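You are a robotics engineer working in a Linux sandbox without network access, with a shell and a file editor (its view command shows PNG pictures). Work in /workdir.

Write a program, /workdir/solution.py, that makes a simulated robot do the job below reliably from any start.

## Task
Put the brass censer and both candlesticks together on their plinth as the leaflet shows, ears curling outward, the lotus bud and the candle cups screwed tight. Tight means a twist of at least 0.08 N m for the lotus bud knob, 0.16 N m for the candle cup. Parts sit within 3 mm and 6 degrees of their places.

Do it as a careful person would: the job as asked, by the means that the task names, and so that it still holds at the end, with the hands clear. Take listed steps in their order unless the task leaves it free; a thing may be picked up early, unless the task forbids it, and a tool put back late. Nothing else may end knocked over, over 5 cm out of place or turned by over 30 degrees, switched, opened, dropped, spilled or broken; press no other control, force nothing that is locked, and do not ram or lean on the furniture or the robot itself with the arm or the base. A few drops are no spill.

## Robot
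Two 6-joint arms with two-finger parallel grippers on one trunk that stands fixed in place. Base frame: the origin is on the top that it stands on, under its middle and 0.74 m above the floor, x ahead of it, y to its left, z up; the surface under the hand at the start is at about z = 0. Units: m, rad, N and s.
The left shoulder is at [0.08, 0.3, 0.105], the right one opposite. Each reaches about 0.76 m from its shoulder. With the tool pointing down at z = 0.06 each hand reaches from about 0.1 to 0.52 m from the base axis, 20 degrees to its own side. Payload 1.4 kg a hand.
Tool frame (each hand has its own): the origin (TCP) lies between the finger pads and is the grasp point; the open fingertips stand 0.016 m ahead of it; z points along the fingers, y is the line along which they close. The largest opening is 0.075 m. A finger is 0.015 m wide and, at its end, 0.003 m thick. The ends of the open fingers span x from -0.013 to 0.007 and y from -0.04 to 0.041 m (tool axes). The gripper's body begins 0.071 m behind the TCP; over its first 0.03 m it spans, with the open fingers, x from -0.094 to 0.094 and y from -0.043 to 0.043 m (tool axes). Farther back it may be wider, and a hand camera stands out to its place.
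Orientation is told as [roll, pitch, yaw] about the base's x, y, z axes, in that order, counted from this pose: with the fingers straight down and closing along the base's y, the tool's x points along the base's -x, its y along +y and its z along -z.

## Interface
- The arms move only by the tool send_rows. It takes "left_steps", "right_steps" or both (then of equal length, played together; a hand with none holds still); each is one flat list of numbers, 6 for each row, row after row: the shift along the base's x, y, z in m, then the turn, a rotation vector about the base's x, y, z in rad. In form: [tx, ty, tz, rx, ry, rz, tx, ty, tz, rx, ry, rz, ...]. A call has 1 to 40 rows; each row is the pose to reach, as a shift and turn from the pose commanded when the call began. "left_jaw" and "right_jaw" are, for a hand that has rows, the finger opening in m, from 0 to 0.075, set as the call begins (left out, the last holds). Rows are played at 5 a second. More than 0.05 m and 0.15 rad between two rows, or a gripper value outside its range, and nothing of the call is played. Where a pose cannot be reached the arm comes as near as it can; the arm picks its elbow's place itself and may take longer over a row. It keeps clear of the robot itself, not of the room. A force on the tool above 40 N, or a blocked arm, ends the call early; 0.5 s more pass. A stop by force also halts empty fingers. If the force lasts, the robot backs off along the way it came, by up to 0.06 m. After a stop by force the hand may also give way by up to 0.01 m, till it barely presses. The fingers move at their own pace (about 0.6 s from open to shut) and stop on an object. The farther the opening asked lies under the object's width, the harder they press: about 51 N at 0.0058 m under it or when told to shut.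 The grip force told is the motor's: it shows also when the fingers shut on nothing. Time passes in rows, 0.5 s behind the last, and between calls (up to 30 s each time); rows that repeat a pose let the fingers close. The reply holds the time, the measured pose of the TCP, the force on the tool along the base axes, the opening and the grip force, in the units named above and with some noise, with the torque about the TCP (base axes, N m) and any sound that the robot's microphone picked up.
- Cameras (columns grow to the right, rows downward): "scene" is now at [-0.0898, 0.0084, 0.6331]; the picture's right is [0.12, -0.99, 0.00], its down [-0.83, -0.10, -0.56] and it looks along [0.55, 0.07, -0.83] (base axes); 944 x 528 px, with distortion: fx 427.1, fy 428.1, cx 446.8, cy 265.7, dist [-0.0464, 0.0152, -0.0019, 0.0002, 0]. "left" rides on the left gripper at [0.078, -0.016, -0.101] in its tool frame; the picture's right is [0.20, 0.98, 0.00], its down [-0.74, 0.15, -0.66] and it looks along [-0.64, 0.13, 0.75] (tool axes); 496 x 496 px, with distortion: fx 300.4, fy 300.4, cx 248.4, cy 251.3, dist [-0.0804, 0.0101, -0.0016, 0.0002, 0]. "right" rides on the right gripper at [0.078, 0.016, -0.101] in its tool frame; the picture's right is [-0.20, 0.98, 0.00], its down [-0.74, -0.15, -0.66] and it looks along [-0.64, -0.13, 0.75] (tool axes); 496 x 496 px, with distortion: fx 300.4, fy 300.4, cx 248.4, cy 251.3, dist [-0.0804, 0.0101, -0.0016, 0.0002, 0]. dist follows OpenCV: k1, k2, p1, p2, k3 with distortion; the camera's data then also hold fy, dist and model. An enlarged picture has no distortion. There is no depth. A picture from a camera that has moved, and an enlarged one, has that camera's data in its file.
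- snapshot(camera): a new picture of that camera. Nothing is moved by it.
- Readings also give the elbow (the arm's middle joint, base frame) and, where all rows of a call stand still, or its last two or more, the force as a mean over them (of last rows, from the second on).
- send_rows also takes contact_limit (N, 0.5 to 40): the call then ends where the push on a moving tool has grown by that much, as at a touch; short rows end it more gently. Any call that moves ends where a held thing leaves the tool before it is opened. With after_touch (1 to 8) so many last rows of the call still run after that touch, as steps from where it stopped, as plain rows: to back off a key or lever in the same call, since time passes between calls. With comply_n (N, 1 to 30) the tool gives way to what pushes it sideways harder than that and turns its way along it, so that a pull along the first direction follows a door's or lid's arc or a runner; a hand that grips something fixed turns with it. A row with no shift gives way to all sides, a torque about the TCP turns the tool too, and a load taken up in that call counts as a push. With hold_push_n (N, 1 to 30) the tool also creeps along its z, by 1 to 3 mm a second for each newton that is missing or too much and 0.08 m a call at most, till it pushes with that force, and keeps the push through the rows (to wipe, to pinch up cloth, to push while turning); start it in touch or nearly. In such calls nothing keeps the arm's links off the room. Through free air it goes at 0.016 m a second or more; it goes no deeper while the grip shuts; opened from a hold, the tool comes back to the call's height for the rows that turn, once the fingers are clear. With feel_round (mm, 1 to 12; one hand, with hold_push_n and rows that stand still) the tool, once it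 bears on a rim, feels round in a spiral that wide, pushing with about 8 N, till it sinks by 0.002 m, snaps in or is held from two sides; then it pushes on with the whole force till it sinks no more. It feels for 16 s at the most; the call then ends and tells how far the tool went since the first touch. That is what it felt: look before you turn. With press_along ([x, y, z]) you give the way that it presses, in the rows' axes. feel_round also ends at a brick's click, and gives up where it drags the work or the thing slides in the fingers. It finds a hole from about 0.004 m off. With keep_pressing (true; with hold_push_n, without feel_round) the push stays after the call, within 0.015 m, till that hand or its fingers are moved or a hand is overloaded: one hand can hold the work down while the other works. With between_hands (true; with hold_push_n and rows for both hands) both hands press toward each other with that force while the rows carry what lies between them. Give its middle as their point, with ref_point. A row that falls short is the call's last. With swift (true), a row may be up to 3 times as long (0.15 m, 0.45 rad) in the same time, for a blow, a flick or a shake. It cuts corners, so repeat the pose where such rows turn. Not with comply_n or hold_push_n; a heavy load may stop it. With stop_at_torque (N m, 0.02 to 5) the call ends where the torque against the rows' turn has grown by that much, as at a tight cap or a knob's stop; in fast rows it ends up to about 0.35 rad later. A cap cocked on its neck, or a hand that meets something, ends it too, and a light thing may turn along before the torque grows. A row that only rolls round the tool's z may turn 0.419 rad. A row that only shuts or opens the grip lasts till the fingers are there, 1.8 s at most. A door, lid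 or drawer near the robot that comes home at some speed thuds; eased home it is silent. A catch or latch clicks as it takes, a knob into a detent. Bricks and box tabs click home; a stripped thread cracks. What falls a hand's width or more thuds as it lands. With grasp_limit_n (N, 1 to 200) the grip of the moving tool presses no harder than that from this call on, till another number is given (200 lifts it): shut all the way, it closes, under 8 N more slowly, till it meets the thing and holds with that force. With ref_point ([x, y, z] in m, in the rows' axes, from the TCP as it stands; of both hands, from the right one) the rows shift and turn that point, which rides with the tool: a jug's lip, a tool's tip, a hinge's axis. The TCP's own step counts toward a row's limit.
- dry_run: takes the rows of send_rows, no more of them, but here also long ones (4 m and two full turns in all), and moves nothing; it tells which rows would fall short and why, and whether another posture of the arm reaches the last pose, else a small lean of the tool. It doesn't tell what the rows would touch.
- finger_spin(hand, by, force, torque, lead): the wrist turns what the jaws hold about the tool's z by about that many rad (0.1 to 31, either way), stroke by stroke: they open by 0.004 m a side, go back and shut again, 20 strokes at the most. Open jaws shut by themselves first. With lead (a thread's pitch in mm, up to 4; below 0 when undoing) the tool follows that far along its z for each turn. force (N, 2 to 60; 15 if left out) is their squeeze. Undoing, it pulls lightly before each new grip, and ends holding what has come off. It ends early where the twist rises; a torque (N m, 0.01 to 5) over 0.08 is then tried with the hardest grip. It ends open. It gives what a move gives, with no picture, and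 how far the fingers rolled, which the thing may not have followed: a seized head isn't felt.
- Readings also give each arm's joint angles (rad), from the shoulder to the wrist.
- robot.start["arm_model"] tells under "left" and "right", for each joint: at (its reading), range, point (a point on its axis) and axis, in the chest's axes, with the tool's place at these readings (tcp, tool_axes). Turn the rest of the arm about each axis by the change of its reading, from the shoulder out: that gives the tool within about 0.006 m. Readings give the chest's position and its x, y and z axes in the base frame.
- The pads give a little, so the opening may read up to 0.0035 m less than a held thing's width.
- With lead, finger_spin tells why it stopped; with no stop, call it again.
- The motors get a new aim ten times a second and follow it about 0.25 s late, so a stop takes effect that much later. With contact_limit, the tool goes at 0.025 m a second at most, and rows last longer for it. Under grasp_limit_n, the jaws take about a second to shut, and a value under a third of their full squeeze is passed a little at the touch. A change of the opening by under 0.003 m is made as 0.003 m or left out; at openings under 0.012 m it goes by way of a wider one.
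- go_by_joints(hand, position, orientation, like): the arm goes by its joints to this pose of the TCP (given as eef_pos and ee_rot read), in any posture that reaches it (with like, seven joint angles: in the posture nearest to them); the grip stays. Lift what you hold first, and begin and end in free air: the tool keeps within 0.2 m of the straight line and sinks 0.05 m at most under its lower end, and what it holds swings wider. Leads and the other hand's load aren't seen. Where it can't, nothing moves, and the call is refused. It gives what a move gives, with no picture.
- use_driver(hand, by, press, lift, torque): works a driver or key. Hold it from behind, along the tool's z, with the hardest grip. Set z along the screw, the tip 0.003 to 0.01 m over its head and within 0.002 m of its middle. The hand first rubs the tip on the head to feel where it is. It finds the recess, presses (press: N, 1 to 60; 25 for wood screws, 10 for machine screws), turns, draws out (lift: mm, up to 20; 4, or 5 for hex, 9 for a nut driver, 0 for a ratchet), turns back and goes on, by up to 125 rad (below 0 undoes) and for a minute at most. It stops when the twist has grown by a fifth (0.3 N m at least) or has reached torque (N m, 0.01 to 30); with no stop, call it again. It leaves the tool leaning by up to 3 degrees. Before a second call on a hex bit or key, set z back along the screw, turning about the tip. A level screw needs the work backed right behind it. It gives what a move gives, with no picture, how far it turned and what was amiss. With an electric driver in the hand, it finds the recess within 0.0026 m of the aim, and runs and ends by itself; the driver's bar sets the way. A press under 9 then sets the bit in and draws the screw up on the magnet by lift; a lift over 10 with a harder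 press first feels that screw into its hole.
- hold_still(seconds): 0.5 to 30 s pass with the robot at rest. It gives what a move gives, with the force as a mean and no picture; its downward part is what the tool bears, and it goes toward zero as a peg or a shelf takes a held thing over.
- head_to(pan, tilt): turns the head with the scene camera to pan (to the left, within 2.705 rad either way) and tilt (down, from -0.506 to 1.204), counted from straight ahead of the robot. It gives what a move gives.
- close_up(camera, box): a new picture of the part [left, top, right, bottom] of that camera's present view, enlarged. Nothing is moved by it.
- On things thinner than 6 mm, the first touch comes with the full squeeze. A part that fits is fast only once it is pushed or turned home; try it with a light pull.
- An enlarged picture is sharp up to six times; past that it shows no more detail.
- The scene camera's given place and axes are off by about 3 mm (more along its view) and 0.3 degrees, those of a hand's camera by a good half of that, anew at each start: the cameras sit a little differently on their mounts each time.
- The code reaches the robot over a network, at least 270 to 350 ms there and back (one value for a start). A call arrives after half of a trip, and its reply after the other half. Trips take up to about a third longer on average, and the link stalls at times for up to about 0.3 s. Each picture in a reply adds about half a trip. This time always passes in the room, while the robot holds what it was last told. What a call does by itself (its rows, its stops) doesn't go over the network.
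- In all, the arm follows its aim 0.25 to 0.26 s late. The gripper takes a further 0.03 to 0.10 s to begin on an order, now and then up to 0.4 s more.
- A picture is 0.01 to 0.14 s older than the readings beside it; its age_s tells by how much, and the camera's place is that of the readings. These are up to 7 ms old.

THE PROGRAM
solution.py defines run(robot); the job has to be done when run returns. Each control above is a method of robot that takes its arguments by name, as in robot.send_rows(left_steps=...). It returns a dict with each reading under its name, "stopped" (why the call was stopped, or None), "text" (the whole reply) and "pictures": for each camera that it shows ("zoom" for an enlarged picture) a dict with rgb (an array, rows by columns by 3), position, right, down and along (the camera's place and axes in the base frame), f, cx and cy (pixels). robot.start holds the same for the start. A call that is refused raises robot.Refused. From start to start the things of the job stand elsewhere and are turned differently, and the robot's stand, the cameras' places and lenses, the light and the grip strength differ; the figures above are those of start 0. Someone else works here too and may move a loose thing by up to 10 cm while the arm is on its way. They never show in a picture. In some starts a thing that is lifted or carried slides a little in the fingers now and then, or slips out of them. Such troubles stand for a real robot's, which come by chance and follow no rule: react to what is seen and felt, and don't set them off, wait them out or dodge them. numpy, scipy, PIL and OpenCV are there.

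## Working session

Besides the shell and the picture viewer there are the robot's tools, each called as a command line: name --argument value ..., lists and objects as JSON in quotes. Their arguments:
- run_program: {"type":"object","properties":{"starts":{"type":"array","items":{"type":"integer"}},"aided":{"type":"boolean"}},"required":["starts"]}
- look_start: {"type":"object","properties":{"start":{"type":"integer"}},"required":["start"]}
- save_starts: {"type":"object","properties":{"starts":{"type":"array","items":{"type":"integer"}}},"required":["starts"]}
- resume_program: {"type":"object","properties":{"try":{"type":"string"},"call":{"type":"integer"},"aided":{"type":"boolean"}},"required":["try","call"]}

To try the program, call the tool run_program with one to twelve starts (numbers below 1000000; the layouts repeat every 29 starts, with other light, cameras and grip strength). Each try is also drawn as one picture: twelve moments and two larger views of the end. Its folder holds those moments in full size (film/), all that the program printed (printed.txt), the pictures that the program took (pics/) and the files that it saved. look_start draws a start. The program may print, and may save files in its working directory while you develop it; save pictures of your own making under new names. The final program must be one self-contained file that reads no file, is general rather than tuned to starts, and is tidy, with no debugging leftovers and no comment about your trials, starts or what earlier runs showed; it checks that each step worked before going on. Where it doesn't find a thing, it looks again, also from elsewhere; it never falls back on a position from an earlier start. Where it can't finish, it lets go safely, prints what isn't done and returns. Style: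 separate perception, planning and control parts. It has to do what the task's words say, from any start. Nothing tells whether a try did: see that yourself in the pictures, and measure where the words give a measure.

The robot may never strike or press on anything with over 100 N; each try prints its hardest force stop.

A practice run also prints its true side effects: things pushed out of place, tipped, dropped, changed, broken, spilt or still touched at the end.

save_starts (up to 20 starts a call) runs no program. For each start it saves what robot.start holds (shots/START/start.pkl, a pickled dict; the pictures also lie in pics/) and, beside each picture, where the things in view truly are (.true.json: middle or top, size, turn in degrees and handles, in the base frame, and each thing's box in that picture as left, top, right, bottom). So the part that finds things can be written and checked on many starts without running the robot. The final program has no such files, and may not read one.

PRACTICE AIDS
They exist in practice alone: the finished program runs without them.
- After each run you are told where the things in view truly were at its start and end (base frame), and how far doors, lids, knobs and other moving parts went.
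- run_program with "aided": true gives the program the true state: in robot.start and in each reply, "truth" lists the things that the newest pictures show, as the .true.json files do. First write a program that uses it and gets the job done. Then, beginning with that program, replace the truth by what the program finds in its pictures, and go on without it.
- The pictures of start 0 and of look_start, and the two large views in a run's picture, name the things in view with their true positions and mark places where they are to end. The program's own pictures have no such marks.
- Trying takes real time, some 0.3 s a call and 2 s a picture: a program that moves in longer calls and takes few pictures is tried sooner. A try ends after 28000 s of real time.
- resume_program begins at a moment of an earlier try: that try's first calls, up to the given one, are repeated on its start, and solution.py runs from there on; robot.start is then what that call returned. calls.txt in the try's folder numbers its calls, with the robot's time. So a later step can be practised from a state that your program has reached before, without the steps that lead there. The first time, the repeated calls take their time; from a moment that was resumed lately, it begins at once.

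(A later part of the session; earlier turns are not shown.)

```bash
cd /workdir && cat src/22_hand.py src/23_scene.py src/30_view.py dev/rec.py dev/sv.py dev/mk.sh
```

```text
def solid(*layers):
    """A convex grey piece from layers of (z, x span, y span) in mm."""
    return [Piece(np.array([(x, y, z) for z, xs, ys in layers for x in xs for y in ys]) * MM, "robot", None)]


def strut(start, end, width):
    """A square bar between two points in mm."""
    along = unit(np.subtract(end, start))
    across = unit(np.cross(along, [0.1, 1, 0.1]))
    spokes = np.array([across, np.cross(along, across)]) * width / 2
    corners = [tip + a * spokes[0] + b * spokes[1] for tip in (start, end) for a in (-1, 1) for b in (-1, 1)]
    return [Piece(np.array(corners) * MM, "robot", None)]


def finger(sign):
    """One finger in the tool's frame with the jaws shut."""
    def out(thickness):
        return 0, sign * thickness
    pieces = (solid((15, (-6, 6.5), out(3)), (-20, (-35, 6.5), out(14)))
              + solid((-20, (-35, 6.5), out(14)), (-42, (-60, 6.5), out(21)))
              + solid((-42, (-60, 6.5), out(21)), (-57, (-98, 6.5), out(27)), (-66, (-98, 6.5), out(27))))
    return Shape("finger", pieces, gap=5 * MM)


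def palm(sign):
    """The gripper's body, with the camera on its bracket, in the tool's frame."""
    lens = np.array([78, -16 * sign, -101])
    back = lens + 12 * np.array([0.64, -0.13 * sign, -0.75])
    motor = lathe([(30, -200), (30, -95)], "robot", None, 12)[0]
    motor.corners[:, 0] -= HAND_OFFSET
    return Shape("palm", solid((-60, (-100, 7), (-43, 43)), (-95, (-95, 3), (-43, 43))) + [motor]
                 + strut(lens, 2 * back - lens, 24) + strut(back, np.array([-20, 0, -125]), 10), gap=9 * MM)


FINGERS = {sign: finger(sign) for sign in (-1, 1)}
PALMS = {"left": palm(1), "right": palm(-1)}
LIMBS = [Shape(name, pieces, gap=20 * MM) for name, pieces in (
    ("shoulder", strut([10, 0, -100], [10, 0, 40], 85)),
    ("upper arm", strut([0, 0, -30], [0, 0, 295], 75)),
    ("forearm", strut([-20, 0, -20], [-60, 0, 60], 90) + strut([-60, 0, 30], [-60, 0, 275], 62)),
    ("wrist", strut([0, 0, -32], [0, 0, 105], 70)))]


def hand_bodies(side, tool, width):
    return [Body(FINGERS[sign], tool @ shift(y=sign * width / 2)) for sign in (-1, 1)] + [Body(PALMS[side], tool)]


def robot_bodies(side, frames, width):
    """The bodies of one arm at these joint frames and jaw opening."""
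    return hand_bodies(side, frames[6], width) + [Body(shape, frame) for shape, frame in zip(LIMBS, frames)]


# =============================================================================
# Models: the state of the work
# =============================================================================

class Body:
    """A shape at a pose, with the covariance of that pose."""

    def __init__(self, shape, pose, doubt=None):
        self.shape, self.pose, self.doubt = shape, pose, doubt
        self.support = self.evidence = 0.0

    @property
    def middle(self):
        return apply(self.pose, self.shape.middle)

    @property
    def box(self):
        return apply(self.pose, self.shape.box)


class Seat:
    """A place for a part: on the part in a base seat, or with no base on the table.

    entry is how far the part goes into or onto its base. twist (N m) is how tight it is screwed.
    """

    def __init__(self, shape, base=None, offset=np.eye(4), entry=0.0, twist=0.0):
        self.shape, self.base, self.offset, self.entry, self.twist = shape, base, offset, entry, twist
        self.part, self.tight = None, False

    @property
    def pose(self):
        return self.raised(0.0)

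    def raised(self, height):
        return (self.base.part.pose if self.base else np.eye(4)) @ shift(z=height) @ self.offset

    @property
    def done(self):
        return self.part is not None and (self.tight or not self.twist)

    def rests_on(self, other):
        return self is other or (self.base is not None and self.base.rests_on(other))

    def error(self, part):
        """How far a part is from this seat: sideways, in height, and in angle."""
        local = inverse(self.pose) @ part.pose
        period = self.shape.period
        yaw = abs((yaw_of(local) + period / 2) % period - period / 2) if period else 0.0
        return norm(local[:2, 3]), local[2, 3], max(lean_of(local), yaw)

    def takes(self, part):
        """Whether a part sits here; a screwed one may still be at the start of its thread."""
        aside, height, angle = self.error(part)
        return aside < 2.4 * MM and -3 * MM < height < 2 * MM + THREAD * (self.twist > 0) and angle < 5 * DEG


def leaflet_steps(plinth):
    """The seats of the finished set, in the steps that the leaflet shows."""
    feet = [Seat(FOOT, plinth, shift(sign * RING_OFFSET, 0, PLINTH_TOP), 5 * MM) for sign in (-1, 1)]
    stand = Seat(STAND, plinth, shift(z=PLINTH_TOP), 5 * MM)
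    bowl = Seat(BOWL, stand, shift(z=45 * MM), 10 * MM)
    lid = Seat(LID, bowl, shift(z=68 * MM), 7 * MM)
    knob = Seat(KNOB, lid, shift(z=35 * MM), 8 * MM, twist=0.08)
    ears = [Seat(EAR, bowl, turn(2, side) @ shift(SOCKET_OFFSET, 0, 29.5 * MM), 22 * MM) for side in (0, np.pi)]
    on_rods = [[Seat(shape, foot, shift(z=height * MM), FOOT.high[2] - height * MM, twist) for foot in feet]
               for shape, height, twist in ((STEM, 35.7, 0), (PAN, 85.7, 0), (NECK, 101.7, 0), (CUP, 139.7, 0.16))]
    return [[stand], feet, [bowl], [lid], [knob], ears] + on_rods


class Grip:
    """A part in one hand: the hold that it is gripped by, and its pose in the tool's frame."""

    def __init__(self, side, part, hold, pose):
        self.side, self.part, self.hold, self.pose = side, part, hold, pose


class Scene:
    """What is known of the things on the table."""

    def __init__(self):
        self.plinth = Seat(PLINTH)
        self.steps = leaflet_steps(self.plinth)
        self.seats = sum(self.steps, [])
        self.loose, self.fixtures, self.grip = [], [], None
        self.table = None

    def note_table(self):
        """Takes the area between the things found and the robot's stand as sure to be table."""
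        points = [body.middle[:2] for body in self.things()] + [(0, 0.3), (0, -0.3)]
        self.table = ConvexHull(points).equations

    def parts(self):
        """All parts that are known, wherever they are."""
        return self.loose + [seat.part for seat in self.seats if seat.part] + ([self.grip.part] if self.grip else [])

    def things(self, without=()):
        """Everything known that stands on the table."""
        bodies = self.loose + self.fixtures + [seat.part for seat in [self.plinth] + self.seats if seat.part]
        return [body for body in bodies if body not in without]

    def shortage(self, shape):
        return sum(seat.shape is shape for seat in self.seats) - sum(part.shape is shape for part in self.parts())

    def missing(self):
        return [shape for shape in PARTS if self.shortage(shape) > 0]

    def pending(self):
        """The unfinished seats of the first unfinished step."""
        steps = ([seat for seat in step if not seat.done] for step in self.steps)
        return next((step for step in steps if step), [])

    def stack(self, base):
        """The parts in a seat and on top of it."""
        return [seat.part for seat in [self.plinth] + self.seats if seat.part and seat.rests_on(base)]

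    def carry(self, seat, pose):
        """Gives a seat's part a new pose; the censer or candlestick that it belongs to goes along."""
        change, root = pose @ inverse(seat.part.pose), seat
        while root.base not in (None, self.plinth):
            root = root.base
        for part in self.stack(root):
            part.pose = nudge(part.pose, difference(change @ part.pose, part.pose))

    def fill(self, seat, part):
        """Notes that a part sits in a seat."""
        self.forget(part)
        if seat.base is None:
            self.loose.append(part)
            return
        local = inverse(seat.pose) @ part.pose
        seat.part = part
        part.pose = seat.pose @ shift(z=max(local[2, 3], 0) * (seat.twist > 0)) @ turn(2, yaw_of(local))

    def forget(self, part):
        """Notes that a part, and all that sat on it, is no longer where it was."""
        self.loose = [body for body in self.loose if body is not part]
        if self.grip and self.grip.part is part:
            self.grip = None
        for base in [seat for seat in self.seats if seat.part is part]:
            for seat in self.seats:
                if seat.rests_on(base):
                    seat.part = None


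# =============================================================================
# Perception: pictures and calibration
# =============================================================================

def told_pose(picture):
    """The camera's pose as the robot tells it: x right, y down, z along the view."""
    axes = np.c_[picture["right"], picture["down"], picture["along"]]
    return make_pose(Rotation.from_matrix(axes).as_matrix(), picture["position"])


class View:
    """A picture with its lens and the best known pose of its camera."""

    def __init__(self, picture, camera, pose=None, q=None, lag=0.0):
        self.rgb = picture.get("rgb")
        self.camera, self.q, self.lag = camera, q, lag
        self.told = told_pose(picture)
        self.pose = self.told if pose is None else pose
        self.focal = np.array([picture["f"], picture.get("fy", picture["f"])], float)
        self.centre = np.array([picture["cx"], picture["cy"]], float)
        self.distortion = np.array(picture.get("dist", np.zeros(5)), float)
        self.size = np.array(self.rgb.shape[1::-1])
        self.slopes = {}

    def smooth(self):
        return cv2.GaussianBlur(self.rgb.astype(np.float32), (0, 0), 0.7)

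    @property
    def eye(self):
        return self.pose[:3, 3]

    def scale_at(self, point):
        """Pixels to a metre at a point."""
        return self.focal[0] / max(norm(point - self.eye), 0.05)

    def patch(self, middle, half, factor):
        """The square of this view around a pixel, scaled by factor; half is half its new side."""
        patch = copy.copy(self)
        corner = np.asarray(middle) * factor - half
        patch.size = np.full(2, 2 * half)
        source = cv2.GaussianBlur(self.rgb, (0, 0), 0.4 / factor) if factor < 0.7 else self.rgb
        patch.rgb = patch.smooth = cv2.warpAffine(source, np.c_[np.eye(2) * factor, -corner], patch.size.tolist())
        patch.focal, patch.centre, patch.slopes = self.focal * factor, self.centre * factor - corner, {}
        return patch

    def colours_at(self, points):
        """The colours at a grid of points; black where they are out of view."""
        return cv2.remap(self.smooth, self.pixels(points).astype(np.float32), None, cv2.INTER_LINEAR)

    def pixels(self, points):
        """Pixels of points in the base frame; far outside for points behind the camera."""
        local = apply(inverse(self.pose), points)
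        flat = np.clip(local[..., :2] / np.maximum(local[..., 2:], 1e-3), -3, 3)
        if self.distortion.any():
            k1, k2, p1, p2, k3 = self.distortion
            x, y = flat[..., 0], flat[..., 1]
            r = np.minimum(x * x + y * y, 2.0)
            flat = flat * (1 + r * (k1 + r * (k2 + r * k3)))[..., None] + np.stack(
                [2 * p1 * x * y + p2 * (r + 2 * x * x), p1 * (r + 2 * y * y) + 2 * p2 * x * y], -1)
        return np.where(local[..., 2:] > 1e-3, flat * self.focal + self.centre, -1e4)

    def inside(self, pixels, border=0):
        return ((pixels >= border) & (pixels <= self.size - 1 - border)).all(-1)

    def flatten(self, pixels):
        """Pixels as undistorted points on the plane z = 1 of the camera."""
        flat = (np.asarray(pixels, float).reshape(-1, 1, 2) - self.centre) / self.focal
        return cv2.undistortPointsIter(flat, np.eye(3), self.distortion, None, None, (3, 30, 1e-9))[:, 0]

    def rays(self, pixels):
        flat = self.flatten(pixels)
        return unit(np.c_[flat, np.ones(len(flat))]) @ self.pose[:3, :3].T

    def on_level(self, pixels, height=0.0):
        """Where the rays through pixels meet the level plane at height."""
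        rays = self.rays(pixels)
        return self.eye + rays * ((height - self.eye[2]) / np.minimum(rays[:, 2], -1e-3))[:, None]


def level_grid(xs, ys, step, height):
    """Points on a level plane, rows along y and columns along x."""
    x, y = np.meshgrid(np.arange(*xs, step), np.arange(*ys, step))
    return np.dstack([x, y, np.full_like(x, height)])


def white_balance(view):
    """Gains that give the table its usual blue-grey in this camera."""
    colours = view.colours_at(level_grid((0.1, 0.5), (-0.45, 0.45), 0.01, 0.0)).reshape(-1, 3)
    colours = colours[(colours.mean(1) > 60) & (colours.mean(1) < 170)]
    hues = colours / colours.mean(1, keepdims=True)
    hues = hues[hues[:, 2] - hues[:, 0] >= np.percentile(hues[:, 2] - hues[:, 0], 35)]
    return np.array([0.905, 1.02, 1.075]) / np.median(hues, 0)


def past_fingers(view):
    """The part of a wide picture that open fingers leave free."""
    mask = np.full(view.size[::-1], view.camera == "scene", np.uint8)
    width, height = view.size
    mask[:int(0.37 * height)] = mask[:int(0.75 * height), int(0.37 * width):int(0.63 * width)] = 1
    return mask


def find_features(view):
    grey = cv2.cvtColor(view.rgb, cv2.COLOR_RGB2GRAY)
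    finder = cv2.SIFT_create(1200, contrastThreshold=0.012, enable_precise_upscale=True)
    points, codes = finder.detectAndCompute(grey, past_fingers(view))
    if len(points) < 2:
        return np.zeros((0, 2)), np.zeros((0, 128), np.float32)
    return view.flatten([p.pt for p in points]), np.sqrt(codes / codes.sum(1, keepdims=True))


def match_features(first, second):
    """Index pairs of features that look alike and fit one two-view geometry."""
    if min(len(first[0]), len(second[0])) < 12:
        return []
    likeness = first[1] @ second[1].T
    index, best = np.arange(len(likeness)), likeness.argmax(1)
    top = likeness[index, best]
    mutual = top >= likeness.max(0)[best]
    likeness[index, best] = 0
    good = index[mutual & (1 - top < 0.55 * (1 - likeness.max(1)))]
    if len(good) < 12:
        return []
    _, kept = cv2.findEssentialMat(first[0][good], second[0][best[good]], np.eye(3), cv2.RANSAC, 0.99, 0.003, 200)
    if kept is None or kept.sum() < 12:
        return []
    good = good[kept[:, 0] > 0]
    return list(zip(good, best[good]))


def track_features(views):
    """Features seen in three or more views: first guesses of their places, and their sightings."""
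    features = [find_features(view) for view in views]
    parent = {}

    def root(node):
        while parent.setdefault(node, node) != node:
            parent[node] = node = parent[parent[node]]
        return node

    for i, j in itertools.combinations(range(len(views)), 2):
        if views[i].pose[:3, 2] @ views[j].pose[:3, 2] > 0.4:
            for a, b in match_features(features[i], features[j]):
                first, second = root((i, a)), root((j, b))
                parent[first] = second
    tracks = {}
    for node in list(parent):
        tracks.setdefault(root(node), []).append(node)
    places, sightings = [], []
    for track in tracks.values():
        if len(track) < 3 or len({i for i, _ in track}) < len(track):
            continue
        eyes = np.array([views[i].pose[:3, 3] for i, _ in track])
        rays = unit(np.array([views[i].pose[:3, :3] @ np.r_[features[i][0][k], 1] for i, k in track]))
        across = np.eye(3) - rays[:, :, None] * rays[:, None, :]
        place = np.linalg.solve(across.sum(0) + 1e-3 * np.eye(3),
                                np.einsum("nij,nj->i", across, eyes) + 1e-3 * (eyes[0] + rays[0]))
        if ((place - eyes) * rays).sum(1).min() < 0.15:
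            place = eyes[0] + 3 * rays[0]
        sightings += [(i, len(places), *features[i][0][k]) for i, k in track]
        places.append(place)
    return np.array(places), np.array(sightings)


class Rig:
    """Turns told camera poses into true ones, once calibrated from overlapping pictures."""

    JOINT_SCATTER = np.array([0.06, 0.015, 0.015, 0.03, 0.04, 0.04]) * DEG
    HEAD_SPREAD = np.r_[3 * MM, 3 * MM, 6 * MM, [0.3 * DEG] * 3]

    def __init__(self, start):
        self.arms = {side: Arm(side) for side in SIDES}
        self.told_mounts = {}
        for side in SIDES:
            model = start["arm_model"][side]
            axes = Rotation.from_matrix(np.array(model["tool_axes"]).T).as_matrix()
            tool = make_pose(axes, start[side + "_eef_pos"])
            self.told_mounts[side] = inverse(tool) @ told_pose(start["pictures"][side])
        self.mounts = dict(self.told_mounts)
        self.gains = {camera: white_balance(View(picture, camera)) for camera, picture in start["pictures"].items()}
        self.head_error = np.zeros(6)
        self.levelling = np.eye(4)
        self.landmarks = np.zeros((0, 3))

    def view(self, picture, camera, lag=0.0, payload=0.0):
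        view = View(picture, camera, lag=lag)
        view.rgb = cv2.transform(view.rgb, np.diag(self.gains[camera]))
        if camera != "scene":
            view.q = self.arms[camera].backward(view.told @ inverse(self.told_mounts[camera]))
        view.pose = self.camera_pose(view, payload)
        return view

    def camera_pose(self, view, payload=0.0):
        if view.camera == "scene":
            return self.levelling @ view.told @ nudge(np.eye(4), self.head_error)
        return self.arms[view.camera].true_pose(view.q, view.lag, payload) @ self.mounts[view.camera]

    def scatter(self, view):
        """Covariance of a camera's true pose about the calibrated one."""
        floor = np.diag(np.r_[[0.15 * MM] * 3, [0.02 * DEG] * 3] ** 2)
        if view.camera == "scene":
            return floor
        steps = self.arms[view.camera].jacobian(view.q, view.pose[:3, 3]) * self.JOINT_SCATTER
        return floor + steps @ steps.T

    def move_frame(self, change):
        """Carries the whole calibration into a corrected base frame."""
        self.levelling = change @ self.levelling
        self.landmarks = apply(change, self.landmarks)
        for arm in self.arms.values():
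            errors = arm.errors.copy()
            errors[:6] = difference(change @ arm.true_links[0], arm.links[0])
            arm.set_errors(errors)

    def model_terms(self, views, poses):
        """Normal equations that tie the cameras' poses to the arms' and head's errors."""
        count, per_arm = 6 * len(views), len(Arm.ERROR_MEAN)
        slots = {"left": slice(count, count + per_arm), "right": slice(count + per_arm, count + 2 * per_arm),
                 "scene": slice(count + 2 * per_arm, None)}
        leeway = np.r_[Arm.error_spread(), Arm.error_spread(), self.HEAD_SPREAD]
        away = np.r_[np.concatenate([self.arms[s].errors - Arm.ERROR_MEAN for s in SIDES]), self.head_error]
        normal = np.diag(np.r_[np.zeros(count), leeway ** -2.0])
        slope = np.r_[np.zeros(count), away / leeway ** 2]
        for i, (view, pose) in enumerate(zip(views, poses)):
            view.pose = self.camera_pose(view)
            rows = np.zeros((6, len(slope)))
            rows[:, 6 * i:6 * i + 6] = np.eye(6)
            if view.camera == "scene":
                rows[:, slots["scene"]] = -np.kron(np.eye(2), view.told[:3, :3])
            else:
                arm = self.arms[view.camera]
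                rows[:, slots[view.camera]] = -arm.error_jacobian(view.q, view.lag, view.pose[:3, 3])
            used = np.flatnonzero(rows.any(0))
            weighted = rows[:, used].T @ np.linalg.inv(self.scatter(view))
            normal[np.ix_(used, used)] += weighted @ rows[:, used]
            slope[used] += weighted @ difference(pose, view.pose)
        return normal, slope, slots

    def calibrate(self, views):
        """Bundle adjustment. Returns how many sightings fit in each view."""
        places, sightings = track_features(views)
        if len(places) < 50:
            return np.zeros(len(views), int)
        seen_by, seen, flat = sightings[:, 0].astype(int), sightings[:, 1].astype(int), sightings[:, 2:]
        focal = np.array([view.focal[0] for view in views])[seen_by]
        poses, count = np.array([view.pose for view in views]), 6 * len(views)
        rows = np.arange(2 * len(seen))
        for step in range(24):
            reach = places[seen] - poses[seen_by, :3, 3]
            local = np.einsum("nij,ni->nj", poses[seen_by, :3, :3], reach)
            depth = np.maximum(local[:, 2:], 0.03)
            residual = (local[:, :2] / depth - flat) * focal[:, None]
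            miss, tolerance = norm(residual), max(0.5, 30 * 0.7 ** step)
            weight = (local[:, 2] > 0.03) / np.sqrt(1 + (miss / tolerance) ** 2) / max(0.5, tolerance / 3)
            lens = np.concatenate([np.tile(np.eye(2), (len(seen), 1, 1)), -(local[:, :2] / depth)[..., None]], 2)
            by_place = np.einsum("nak,njk->naj", lens * (focal * weight / depth[:, 0])[:, None, None],
                                 poses[seen_by, :3, :3])
            by_camera = np.concatenate([-by_place, np.cross(by_place, reach[:, None])], 2)
            cameras, points = (
                sparse.csr_matrix((block.ravel(), (rows.repeat(width), (width * index.repeat(2)[:, None]
                                                                       + np.arange(width)).ravel())),
                                  shape=(len(rows), width * total))
                for block, index, width, total in ((by_camera, seen_by, 6, len(views)),
                                                   (by_place, seen, 3, len(places))))
            residual = (residual * weight[:, None]).ravel()
            blocks = np.eye(3) * (30 / np.maximum(norm(places), 0.5) ** 2)[:, None, None]
            np.add.at(blocks, seen, np.einsum("nai,naj->nij", by_place, by_place))
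            solved = sparse.bsr_matrix((np.linalg.inv(blocks), np.arange(len(places)), np.arange(len(places) + 1)))
            coupling, pull = cameras.T @ points, points.T @ residual
            normal, slope, slots = self.model_terms(views, poses)
            normal[:count, :count] += (cameras.T @ cameras - coupling @ solved @ coupling.T).toarray()
            slope[:count] += cameras.T @ residual - coupling @ (solved @ pull)
            change = -np.linalg.solve(normal, slope)
            places -= (solved @ (pull + coupling.T @ change[:count])).reshape(-1, 3)
            poses = np.array([nudge(pose, c) for pose, c in zip(poses, change[:count].reshape(-1, 6))])
            self.head_error = self.head_error + change[slots["scene"]]
            for side, arm in self.arms.items():
                arm.set_errors(arm.errors + change[slots[side]])
        for view, pose in zip(views, poses):
            view.pose = pose
        self.landmarks = places[np.bincount(seen[miss < 1], minlength=len(places)) >= 4]
        return np.bincount(seen_by[miss < 1], minlength=len(views))


import pickle, time, traceback
np.set_printoptions(precision=4,suppress=True,linewidth=200)
_LOG=open('log.txt','w')
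_REC=None
def log(*a): print(f'[{_REC.n if _REC else 0} {_REC.clock if _REC else 0:.0f}s]',*a,file=_LOG,flush=True)
class Recorder:
    def __init__(s,robot):
        global _REC; _REC=s
        s._r=robot; s.start=robot.start; s.Refused=robot.Refused; s.n=0; s.f=open('rec.pkl','wb'); s.truth=robot.start.get('truth'); s.clock=0
    def __getattr__(s,name):
        def f(**k):
            r=getattr(s._r,name)(**k); s.n+=1; s.clock=r.get('clock',s.clock)
            if r.get('truth'): s.truth=r['truth']
            pickle.dump(dict(n=s.n,name=name,args=k,reply={a:b for a,b in r.items() if a!='pictures'},npic=len(r['pictures'])),s.f); s.f.flush()
            extra=[l for l in r['text'].split('\n') if not l.startswith(('left_','right_','chest','clock','head pan','truth')) and 'joints allow' not in l]
            if r['stopped'] or (extra and name not in('snapshot','close_up')): log(name,'STOPPED' if r['stopped'] else 'says',r['stopped'],extra)
            return r
        return f
_VF=open('views.pkl','wb')
def keep(tag,view,**k):
    pickle.dump(dict(tag=tag,n=getattr(view,'n',_REC.n),camera=view.camera,pose=view.pose,q=view.q,lag=view.lag,**k),_VF); _VF.flush()
import io
_SHAPES=lambda:{s.name:s for s in list(PARTS)+[PLINTH,EAR_POST,POST]}
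class _P(pickle.Pickler):
    def persistent_id(s,o):
        if isinstance(o,Shape) and o.name in _SHAPES(): return ('shape',o.name)
        if isinstance(o,Recorder): return ('robot',)
        if isinstance(o,Hold):
            for sh in PARTS:
                if o in sh.holds: return ('hold',sh.name,sh.holds.index(o))
        if isinstance(o,View): return ('none',)
        if isinstance(o,np.ndarray) and o.ndim==3 and o.dtype==np.uint8: return ('img',o.shape)
class _U(pickle.Unpickler):
    def find_class(s,m,n): return globals()[n] if m=='solution_x' else super().find_class(m,n)
    def persistent_load(s,p): return _SHAPES()[p[1]] if p[0]=='shape' else _SHAPES()[p[1]].holds[p[2]] if p[0]=='hold' else _REC if p[0]=='robot' else np.zeros(p[1],np.uint8) if p[0]=='img' else None
def checkpoint(o,tag=''):
    import sys,types
    m=sys.modules.setdefault('solution_x',types.ModuleType('solution_x'))
    for k,c in list(globals().items()):
        if isinstance(c,type) and c.__module__==__name__ or isinstance(c,type) and c.__module__=='solution_x': c.__module__='solution_x'; setattr(m,k,c)
    log('CHECKPOINT',_REC.n,tag); f=open(f'ck_{_REC.n}.pkl','wb'); _P(f).dump(o); f.close()
def restore(run,n):
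    import glob
    o=_U(open(glob.glob(f'/workdir/runs/{run}')[0]+f'/ck_{n}.pkl','rb')).load(); return o
def mm(step): return (np.array(step)/np.repeat([MM,DEG],3)).round(1)

_view_of=Driver.view_of
def _vo(s,picture,camera):
    v=_view_of(s,picture,camera); v.n=_REC.n; return v
Driver.view_of=_vo
def log_fit(L,tag,bodies,views,prior,found,without,reach):
    d=L.driver
    pri=[(([(p.corners,p.look,p.give,p.round) for p in n.pieces] if not isinstance(n,str) else n),p,c) for n,p,c in prior]
    pickle.dump(dict(tag='fit',what=tag,n=_REC.n,views=[(v.n,v.camera,v.pose) for v in views],prior=pri,post=[b.pose for b in bodies],support=[b.support for b in bodies],reach=reach,
        others=[(b.shape.name,b.pose) for b in L.blockers([*bodies,*without]) if b.shape.look!='robot'],frames={s:d.frames(s) for s in SIDES},widths={s:d.width(s) for s in SIDES},gains=d.rig.gains),_VF); _VF.flush()
    log('  ',tag,' | '.join(f"{b.shape.name} {mm(difference(b.pose,p[1]))} {b.support:.2f} {[(len(found[k][0]),round(float(found[k][1].mean()),2)) for k in found if k[1]==i]}" for i,(b,p) in enumerate(zip(bodies,prior))))
def run(robot):
    robot=Recorder(robot); job=Job(robot); t0=time.process_time()
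    try:
        job.lookout.survey(); sc=job.scene; checkpoint(job,'survey')
        L=[b for b in sc.fixtures if b.shape.name=='leaflet']
        log('LEAFLET',[(b.pose[:3,3].round(3),round(yaw_of(b.pose)/DEG),b.shape.low.round(3),b.shape.high.round(3)) for b in L],'MISSING',[s.name for s in sc.missing()],'cpu',time.process_time()-t0)
        if L:
            P=apply(L[0].pose,L[0].shape.corners); job.lookout.face(P.mean(0),200); keep('leaflet',job.driver.close_up('scene',P,0.0))
        T={}
        for p,t in[(0.9,0.9),(-0.9,0.9),(0,0.95)]:
            job.driver.turn_head(p,t)
            for t in robot.truth or []: T[t['name'],tuple(np.round(t['centre'][:2],2))]=t
        pickle.dump(list(T.values()),open('truth.pkl','wb'))
        import resource; log('RSS',resource.getrusage(resource.RUSAGE_SELF).ru_maxrss)
    except Exception: log(traceback.format_exc()); print('EXC')
#!/bin/bash
cd /workdir; cat src/[0-8]*.py dev/rec.py "$@" > solution.py; python3 -m py_compile solution.py; date
```

```bash
cd /workdir && cat src/35_fit.py src/40_find.py
```

```text
# =============================================================================
# Perception: fitting shapes to outlines
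# =============================================================================

def spread(*values):
    """A pose covariance from spreads in mm (x, y, z) and degrees (about x, y, z)."""
    return np.diag((np.array(values, float) * np.repeat([MM, DEG], 3)) ** 2)


def doubt_at(doubt, frame, point):
    """A covariance given in a frame's axes about its origin, as one in the base's axes about point."""
    carry = np.kron(np.eye(2), frame[:3, :3])
    carry[:3, 3:] = np.cross(frame[:3, :3].T, point - frame[:3, 3]).T
    return carry @ doubt @ carry.T


def tint(rgb, look):
    """How much colours lean toward a material: about 1 on it, 0 on the table."""
    red, green, blue = (rgb[..., i].astype(np.float32) for i in range(3))
    if look == "brass":
        return np.clip((np.minimum(green, 1.1 * red) - blue) / (green + blue + 16) / 0.3, 0, 1.3)
    if look == "wood":
        return np.clip((red - np.minimum(green, blue)) / (red + blue + 16) / 0.12 + 0.4, 0, 1.3)
    return np.zeros_like(red)


def hulls_of(view, body):
    """For each piece: its corners on the picture's hull, in order, and their pixels."""
    pixels, first, hulls = view.pixels(apply(body.pose, body.shape.corners)), 0, []
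    for piece in body.shape.pieces:
        own = pixels[first:first + len(piece.corners)]
        first += len(own)
        order = cv2.convexHull(own.astype(np.float32), returnPoints=False)[:, 0] if own.min() > -9e3 else []
        hulls.append((order, own[order]))
    return hulls


def paint(mask, hulls):
    for _, pixels in hulls:
        if len(pixels) > 2:
            cv2.fillConvexPoly(mask, np.round(pixels * 16).astype(np.int32), 1, shift=4)
    return mask


def silhouette(view, bodies):
    mask = np.zeros(view.size[::-1], np.uint8)
    for body in bodies:
        pixels = view.pixels(body.box)
        if (pixels.max(0) > 0).all() and (pixels.min(0) < view.size).all():
            paint(mask, hulls_of(view, body))
    return mask


def hidden(eye, points, bodies, margin=0.0):
    """Which points have one of the bodies, grown by margin, between them and the eye."""
    out = np.zeros(len(points), bool)
    for body in bodies:
        back = inverse(body.pose)
        start = apply(back, eye)
        ways = apply(back, points) - start
        along = np.clip((body.shape.middle - start) @ ways.T / (ways ** 2).sum(1), 0, 1)
        near = np.flatnonzero(norm(start + along[:, None] * ways - body.shape.middle) < body.shape.radius + margin)
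        for piece in body.shape.pieces if len(near) else ():
            height, rate = piece.planes[:, :3] @ start + piece.planes[:, 3] - margin, ways[near] @ piece.planes[:, :3].T
            cross = -height / np.where(abs(rate) < 1e-12, 1e-12, rate)
            enter = np.where(rate <= -1e-12, cross, 0.1).max(1)
            leave = np.where(rate > -1e-12, cross, 1).min(1)
            out[near] |= np.maximum(enter, 0.1) < np.minimum(leave, 1 - 3 * MM / norm(ways[near]))
    return out


class Outline:
    """Points on the visible outer outline of a body in a view, with their outward normals."""

    def __init__(self, view, body, others=(), count=220):
        hulls = hulls_of(view, body)
        extent = np.ptp(np.clip(view.pixels(body.box), 0, view.size), axis=0).sum()
        gap = max(1.0, 2 * extent / count)
        columns = []
        for piece, (order, pixels) in zip(body.shape.pieces, hulls):
            if piece.give is None or len(order) < 3:
                continue
            sides = np.roll(pixels, -1, 0) - pixels
            run = np.r_[0, np.cumsum(norm(sides))]
            marks = np.arange(gap * (0.37 * len(columns) % 1), run[-1], gap)
            edge = np.minimum(np.searchsorted(run, marks, "right") - 1, len(order) - 1)
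            start, end = order[edge], np.roll(order, -1)[edge]
            share = ((marks - run[edge]) / np.maximum(norm(sides)[edge], 1e-9))[:, None]
            normals = unit(sides[edge])[:, ::-1] * [1, -1]
            normals *= np.sign(((pixels[edge] - pixels.mean(0)) * normals).sum(1))[:, None]
            grazing = piece.round & (piece.corners[start, 2] != piece.corners[end, 2])
            columns.append((piece.corners[start] * (1 - share) + piece.corners[end] * share, normals,
                            np.maximum(piece.give, 0.012 * grazing), np.full(len(marks), piece.look)))
        if not columns:
            columns = [(np.zeros((0, 3)), np.zeros((0, 2)), np.zeros(0), np.zeros(0, str))]
        points, normals, give, looks = (np.concatenate(c) for c in zip(*columns))
        places = apply(body.pose, points)
        pixels = view.pixels(places)
        own = paint(np.zeros(view.size[::-1], np.uint8), hulls)
        alike = silhouette(view, [o for o in others if o.shape.look == body.shape.look])

        def covered(mask, distance):
            spot = np.clip(np.round(pixels + distance * normals).astype(int), 0, view.size - 1)
            return mask[spot[:, 1], spot[:, 0]] > 0

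        keep = view.inside(pixels, 3) & ~covered(own, 1.6) & ~covered(own, 3.5)
        self.whole = max(keep.sum(), 1)
        keep &= ~covered(alike, 0) & ~covered(alike, 4)
        keep[keep] = ~hidden(view.eye, places[keep], others, 0.7 * MM)
        self.points, self.normals, self.give, self.looks = points[keep], normals[keep], give[keep], looks[keep]
        self.pixels = pixels[keep]
        self.scale = view.scale_at(body.middle)
        self.spacing = gap / self.scale

    def __len__(self):
        return len(self.points)


def tint_slopes(view, look, shrink):
    """Gradient of the tint, in a picture made smaller by shrink; its length is at most 1."""
    key = look, shrink
    if key not in view.slopes:
        small = view.rgb if shrink == 1 else cv2.resize(view.rgb, None, fx=1 / shrink, fy=1 / shrink,
                                                        interpolation=cv2.INTER_AREA)
        level = cv2.GaussianBlur(np.minimum(tint(small, look), 1), (0, 0), 1.0)
        slope = np.dstack([cv2.Sobel(level, cv2.CV_32F, 1, 0), cv2.Sobel(level, cv2.CV_32F, 0, 1)]) / 8
        view.slopes[key] = slope / np.sqrt((slope ** 2).sum(2, keepdims=True) + 0.1 ** 2)
    return view.slopes[key]


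def best_shift(view, outline, reach, shrink=None):
    """The shift in pixels, within reach, that lays an outline best on the picture, and its score."""
    look = outline.looks[0]
    shrink = shrink or max(1, int(round(reach / 12)), int(outline.scale / 1500))
    slopes, used = tint_slopes(view, look, shrink), outline.looks == look
    steps = np.arange(-int(reach / shrink) - 1, int(reach / shrink) + 2)
    spots = np.round((outline.pixels[used] + 0.5) / shrink - 0.5).astype(int)
    columns = np.clip(spots[:, :1] + steps, 0, slopes.shape[1] - 1)
    rows = np.clip(spots[:, 1:] + steps, 0, slopes.shape[0] - 1)
    facing = -np.einsum("nrck,nk->nrc", slopes[rows[:, :, None], columns[:, None, :]],
                        outline.normals[used].astype(np.float32))
    score = (np.maximum(facing, 0) ** 2).mean(0)
    score *= 1 - 0.1 * (steps[:, None] ** 2 + steps ** 2) / steps[-1] ** 2
    row, column = np.unravel_index(score.argmax(), score.shape)
    return np.array([steps[column], steps[row]]) * float(shrink), float(score.max())


def edges_near(view, outline, reach):
    """For each outline point, the likeliest edges along its normal: offsets (px) and weights."""
    offsets = np.arange(-reach - 5, reach + 5.1, 0.5, dtype=np.float32)
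    line = outline.pixels[:, None] + offsets[:, None] * outline.normals[:, None]
    sideways = outline.normals[:, None, ::-1] * [1, -1]
    colours = sum(cv2.remap(view.smooth, (line + s * sideways).astype(np.float32), None, cv2.INTER_LINEAR,
                            borderMode=cv2.BORDER_REPLICATE) for s in (-1.2, 0, 1.2)) / 3
    level = np.zeros(colours.shape[:2], np.float32)
    for look in set(outline.looks):
        level[outline.looks == look] = np.minimum(tint(colours[outline.looks == look], look), 1)
    slope = norm(colours[:, 4:] - colours[:, :-4])[:, 7:-7]
    left, here, right = slope[:, :-2], slope[:, 1:-1], slope[:, 2:]
    inner = np.maximum(level[:, :-20], level[:, 5:-15])
    outer = np.minimum(level[:, 15:-5], level[:, 20:])
    sense = np.clip(0.25 + 1.5 * (inner - outer), 0.03, 1) * np.clip(1.25 - outer, 0.1, 1)
    sense[outline.looks == "steel"] = 0.6
    contrast = here / (colours[:, 10:-10].mean(2) + 40)
    weight = sense * contrast ** 2 / (contrast ** 2 + 0.06 ** 2) * (here >= left) * (here > right)
    place = offsets[10:-10] + 0.25 * (left - right) / np.minimum(left - 2 * here + right, -1e-6)
    best = np.argsort(-weight, 1)[:, :3]
    weight = np.take_along_axis(weight, best, 1)
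    return np.where(weight > 0, np.take_along_axis(place, best, 1), 0), weight


def fit_bodies(bodies, views, others=(), loose=None, reach=0.004):
    """Moves bodies so that their outlines lie on the pictures' edges, within their doubts.

    loose gives each view's pose covariance. reach is how far off a body may be.
    Sets each body's pose, doubt, support (the share of its outline that was found)
    and evidence (by what length the found outline outweighs the rest).
    """
    loose = loose or [spread(0.3, 0.3, 0.3, 0.04, 0.04, 0.04)] * len(views)
    views = [copy.copy(view) for view in views]
    things = list(bodies) + views
    priors = [thing.pose for thing in things]
    pairs = list(itertools.product(range(len(views)), range(len(bodies))))
    posed = 6 * len(things)
    stiffness = block_diag(*[np.linalg.inv(c) for c in [b.doubt for b in bodies] + list(loose)],
                           np.eye(len(views)) / 0.25 ** 2, np.eye(len(pairs)) / 1.2 ** 2)
    extra = np.zeros(len(views) + len(pairs))
    normal, found = stiffness, {}
    for stage, (search, width) in enumerate(((0, 3.0), (6, 2.5), (4, 1.4), (3, 0.9))):
        sets = []
        for pair, (v, b) in enumerate(pairs):
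            view, body = views[v], bodies[b]
            outline = Outline(view, body, [o for o in bodies if o is not body] + list(others))
            if len(outline) < 10:
                continue
            grow = max(1.0, outline.scale / 3500)
            if stage == 0:
                move, score = best_shift(view, outline, reach * outline.scale)
                if score < 0.12:
                    continue
                offsets, weights = (outline.normals @ move)[:, None], np.ones((len(outline), 1))
            else:
                offsets, weights = edges_near(view, outline, int(search * grow))
            if stage < 2:
                weights = weights * (outline.looks != "steel")[:, None]
            sets.append((pair, outline, offsets, weights, width * grow))
        for _ in range(2 if stage == 0 else 4):
            away = np.r_[np.concatenate([difference(t.pose, p) for t, p in zip(things, priors)]), extra]
            normal, slope, found = stiffness.copy(), stiffness @ away, {}
            for pair, outline, offsets, weights, sigma in sets:
                v, b = pairs[pair]
                view, body = views[v], bodies[b]
                places = apply(body.pose, outline.points)
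                local = apply(inverse(view.pose), places)
                pull = np.c_[outline.normals, -(outline.normals * local[:, :2]).sum(1) / local[:, 2]]
                pull = (pull * view.focal[0] / local[:, 2:]) @ view.pose[:3, :3].T
                give = outline.give * abs((pull @ body.pose[:3, :3])[:, :2] * outline.points[:, :2]).sum(1)
                bias, swell = v, len(views) + pair
                moved = ((view.pixels(places) - outline.pixels) * outline.normals).sum(1) + extra[bias]
                misses = (moved + give * (extra[swell] - 1))[:, None] - offsets
                widths = np.hypot(sigma, give)[:, None] if stage else np.full((len(outline), 1), 1e3)
                odds = weights * np.exp(-0.5 * (misses / widths) ** 2)
                trust = odds.sum(1) / (odds.sum(1) + 0.12)
                miss = (odds * misses).sum(1) / (odds.sum(1) + 1e-9)
                noise = np.hypot(np.hypot(0.3 if stage else 1.5, 0.08 * MM * outline.scale), 0.8 * give)
                weight = trust / noise ** 2 * min(1.0, 25 / len(outline))
                rows = np.c_[pull, np.cross(places - body.pose[:3, 3], pull),
                             -pull, -np.cross(places - view.eye, pull), np.ones(len(pull)), give]
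                used = np.r_[6 * b + np.arange(6), 6 * (len(bodies) + v) + np.arange(6), posed + bias, posed + swell]
                normal[np.ix_(used, used)] += rows.T @ (rows * weight[:, None])
                slope[used] += rows.T @ (weight * miss)
                found[v, b] = outline, trust, miss
            change = -np.linalg.solve(normal, slope)
            for thing, step in zip(things, change[:posed].reshape(-1, 6)):
                thing.pose = nudge(thing.pose, step)
            extra += change[posed:]
    covariance = np.linalg.inv(normal)
    for b, body in enumerate(bodies):
        seen = [(outline, trust) for (_, own), (outline, trust, _) in found.items() if own == b]
        body.support = float(np.concatenate([trust for _, trust in seen]).mean()) if seen else 0.0
        body.evidence = sum((trust - 0.55).sum() * outline.spacing for outline, trust in seen)
        body.doubt = covariance[6 * b:6 * b + 6, 6 * b:6 * b + 6]
    return found


# =============================================================================
# Perception: finding things
# =============================================================================

SURE, LIKELY = 0.7, 0.5
TABLE_AREA = (-0.06, 0.72), (-0.88, 0.88)
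EAR_IN_BLOCK = shift(z=5 * MM) @ turn(1, 3 * DEG)


def table_coloured(rgb):
    return rgb[..., 2] - rgb[..., 0] > 0.03 * (rgb[..., 2] + rgb[..., 0])


def grown(mask, pixels):
    return cv2.dilate(mask.astype(np.uint8), cv2.getStructuringElement(cv2.MORPH_ELLIPSE, (2 * pixels + 1,) * 2))


def find_plinth(view, arms):
    """The best place for the plinth's dark red top in a wide view; None if none is good."""
    step, half = 4 * MM, 52
    grid = level_grid((-0.1, 0.7), (-0.7, 0.7), step, PLINTH_TOP)
    colours = view.colours_at(grid)
    red, green, blue = np.moveaxis(colours, -1, 0)
    evidence = ((red - green > 0.03 * (red + green)) & (red - green > 1.3 * (green - blue))) * 1.0 - table_coloured(colours)
    evidence *= cv2.remap(silhouette(view, arms), view.pixels(grid).astype(np.float32), None, cv2.INTER_NEAREST) == 0
    offsets, best = level_grid((-half * step, (half + 0.5) * step), (-half * step, (half + 0.5) * step), step, 0), None
    for yaw in np.arange(0, 180, 2) * DEG:
        outside = (abs(apply(turn(2, -yaw), offsets)) - PLINTH.high)[..., :2].max(-1)
        top, border = outside < 0, (outside > 0) & (outside < 0.025)
        score = cv2.filter2D(evidence, -1, top / top.sum() - border / border.sum(), borderType=cv2.BORDER_CONSTANT)
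        if score.max() > (best[0] if best else 0.8):
            best = score.max(), standing(*grid.reshape(-1, 3)[score.argmax(), :2], 0, yaw)
    return best and Body(PLINTH, best[1], spread(5, 5, 1.5, 0.15, 0.15, 2))


def find_leaflet(landmarks, rng):
    """The leaflet's leaning board as an obstacle, from the landmarks in its print; None if they show none."""
    points = landmarks[(abs(landmarks - [0.58, 0, 0.17]) < [0.27, 0.8, 0.13]).all(1)]
    if len(points) < 30:
        return None
    corners = points[rng.integers(0, len(points), (200, 3))]
    normals = np.cross(corners[:, 1] - corners[:, 0], corners[:, 2] - corners[:, 0])
    near = (abs(((points[:, None] - corners[:, 0]) * unit(normals)).sum(-1)) < 4 * MM) & (norm(normals) > 1e-3)
    points = points[near[:, near.sum(0).argmax()]]
    if len(points) < 25:
        return None
    normal = np.linalg.svd(points - points.mean(0), full_matrices=False)[2][2]
    frame = standing(*points.mean(0)[:2], 0, np.arctan(normal[1] / normal[0]))
    local = apply(inverse(frame), points) / MM
    slope, foot = np.polyfit(local[:, 2], local[:, 0], 1)
    left, right = np.percentile(local[:, 1], [1, 99])
    span = min(left - 30, right - 400), max(right + 30, left + 400)
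    side = [(foot - 6, 0), (foot + 285 * slope - 6, 285), (foot + 285 * slope + 40, 285), (foot + 285 * slope + 90, 0)]
    return Body(Shape("leaflet", [Piece(np.array([(x, y, z) for x, z in side for y in span]) * MM, "paper", None)]), frame)


def brass_blobs(view, known):
    """Patches of brass on the table that no known body explains, as (place, radius), largest first."""
    explained = silhouette(view, [body for body in known if body.shape is not PLINTH])
    brass = (tint(view.smooth, "brass") > 0.8) & (grown(explained, 2 if view.camera == "scene" else 7) == 0)
    count, labels, boxes, _ = cv2.connectedComponentsWithStats(grown(brass, 2))
    table = table_coloured(view.smooth) | (silhouette(view, [body for body in known if body.shape is PLINTH]) > 0)
    blobs = []
    for label in np.flatnonzero(boxes[1:, 4] > 40) + 1:
        left, top, width, height, _ = boxes[label]
        window = np.s_[max(top - 8, 0):top + height + 8, max(left - 8, 0):left + width + 8]
        own = labels[window] == label
        place = view.on_level([left + width / 2, top + height / 2], 0.02)[0]
        scale = view.scale_at(place)
        area, radius = (brass[window] & own).sum() / scale ** 2, max(width, height) / 2 / scale
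        on_table = all(low < value < high for value, (low, high) in zip(place, TABLE_AREA))
        if on_table and area > 1.1e-4 and radius < 0.15 and table[window][(grown(own, 6) > 0) & ~own].mean() > 0.15:
            blobs.append((area, place, radius))
    return [blob[1:] for blob in sorted(blobs, key=lambda blob: -blob[0])]


def usual_rests(shape):
    """How a part stands at the start: upright, but the bud lies and the ears are in their block."""
    if shape is KNOB:
        return [rest for rest in shape.rests if abs(rest[2, 2]) < 0.5]
    return [EAR_IN_BLOCK if shape is EAR else np.eye(4)]


def post_under(ear):
    """The piece of the ear block that an ear stands in; none if it lies."""
    upright = ear.shape is EAR and lean_of(ear.pose) < 15 * DEG
    return [Body(EAR_POST, standing(*ear.pose[:2, 3], 0, yaw_of(ear.pose)))] * int(upright)


def likely_bodies(view, place, radius, guesses, known):
    """Slides each guess, a (shape, rest), over a blob. Returns the bodies that match best, in order."""
    scale = 750
    patch = view.patch(view.pixels(place), int((2 * radius + 0.03) * scale), scale / view.scale_at(place))
    level = np.clip((tint(patch.rgb, "brass") - 0.35) / 0.55, 0, 1)
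    unseen = (silhouette(patch, [body for body in known if body.shape.look != "wood"]) > 0) | ~patch.rgb.any(2)
    level[unseen] = 0.4
    spot = np.array(np.mgrid[:len(level), :len(level)]) - len(level) / 2
    blob = max((level * ~unseen)[np.hypot(*spot) < 1.2 * radius * scale].sum(), 1)
    matches = []
    for shape, rest in guesses:
        height, ranked = apply(rest, shape.centre)[2], []
        start = view.on_level(view.pixels(place), height)[0]
        for pose in shape.turned(rest, 15 * DEG):
            body = Body(shape, shift(*(start - apply(pose, shape.centre))[:2]) @ pose)
            hulls = [hull for hull, piece in zip(hulls_of(patch, body), shape.pieces) if piece.look == "brass"]
            mask = paint(np.zeros(level.shape, np.uint8), hulls)
            left, top, width, tall = cv2.boundingRect(grown(mask, 5))
            mask = mask[top:top + tall, left:left + width].astype(np.float32)
            if not 0 < mask.sum() < 4 * blob:
                continue
            rim = mask - cv2.GaussianBlur(mask, (0, 0), 2.0)
            fill = cv2.matchTemplate(level, mask, cv2.TM_CCORR) / mask.sum()
            score = cv2.matchTemplate(level, rim, cv2.TM_CCORR) / (rim * mask).sum() * fill
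            score += 0.3 * fill * min(mask.sum() / blob, 1)
            rows, columns = np.mgrid[:len(score), :len(score[0])]
            score[np.hypot(columns - left, rows - top) > (radius + 0.01) * scale] = 0
            _, best, _, corner = cv2.minMaxLoc(score)
            moved = patch.on_level(patch.pixels(start) + corner - [left, top], height)[0]
            ranked.append((best, Body(shape, shift(*(moved - start)) @ body.pose)))
        matches += sorted(ranked, key=lambda match: -match[0])[:2]
    matches.sort(key=lambda match: -match[0])
    return [body for score, body in matches[:6] if score > max(0.3, 0.7 * matches[0][0])]


def brass_shown(view, bodies, others):
    """For each body: how much of it shows beside all else, and how much of that is brass-coloured."""
    masks = [paint(np.zeros(view.size[::-1], np.uint8),
                   [hull for hull, piece in zip(hulls_of(view, body), body.shape.pieces) if piece.look == "brass"])
             for body in bodies]
    alone = sum(masks, silhouette(view, [other for other in others if other.shape.look != "wood"])) == 1
    shares = []
    for body, mask in zip(bodies, masks):
        colours = view.rgb[alone & (mask > 0)]
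        shown = len(colours) / max(mask.sum(), 1) * view.inside(view.pixels(body.box)).mean()
        shares.append((shown, (tint(colours, "brass") > 0.5).sum() / max(len(colours), 1)))
    return shares


def identify(view, place, radius, guesses, known):
    """The part that best explains a blob in an enlarged view; None if none does."""
    bodies = likely_bodies(view, place, radius, guesses, known)
    for body in bodies:
        tilt = 0.3 if lean_of(body.pose) < DEG else 2 if post_under(body) else 8
        body.doubt = spread(4, 4, 1.5, tilt, tilt, 10)
        others = known + post_under(body)
        found = fit_bodies([body], [view], others, [spread(0.01, 0.01, 0.01, 1e-3, 1e-3, 1e-3)], 3 * MM)
        shown = len(found[0, 0][0]) / found[0, 0][0].whole if found else 0.0
        body.support *= min(1.0, brass_shown(view, [body], others)[0][1] / 0.75, shown / 0.55)
    return max((body for body in bodies if body.support > SURE), key=lambda body: body.evidence, default=None)


def merged(bodies):
    """Bodies that sit on one another as one, in the frame of the first, set upright."""
    frame = bodies[0].pose
    pieces = [Piece(apply(inverse(frame) @ body.pose, piece.corners), piece.look, piece.give, piece.round)
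              for body in bodies for piece in body.shape.pieces]
    return Body(bodies[0].shape if len(bodies) == 1 else Shape("stack", pieces), standing(*frame[:3, 3], yaw_of(frame)))


def table_plane(points, spreads):
    """The change of frame that lays measured points of the table top on z = 0."""
    rows, weights = np.c_[points[:, :2], np.ones(len(points))], 1 / spreads ** 2
    for _ in range(5):
        normal = rows.T @ (rows * weights[:, None]) + np.diag(np.array([0.4 * DEG, 0.4 * DEG, 5 * MM]) ** -2)
        plane = np.linalg.solve(normal, rows.T @ (weights * points[:, 2]))
        weights = 1 / (spreads ** 2 + (rows @ plane - points[:, 2]) ** 2)
    return nudge(np.eye(4), np.array([0, 0, -plane[2], -plane[1], plane[0], 0]))
```

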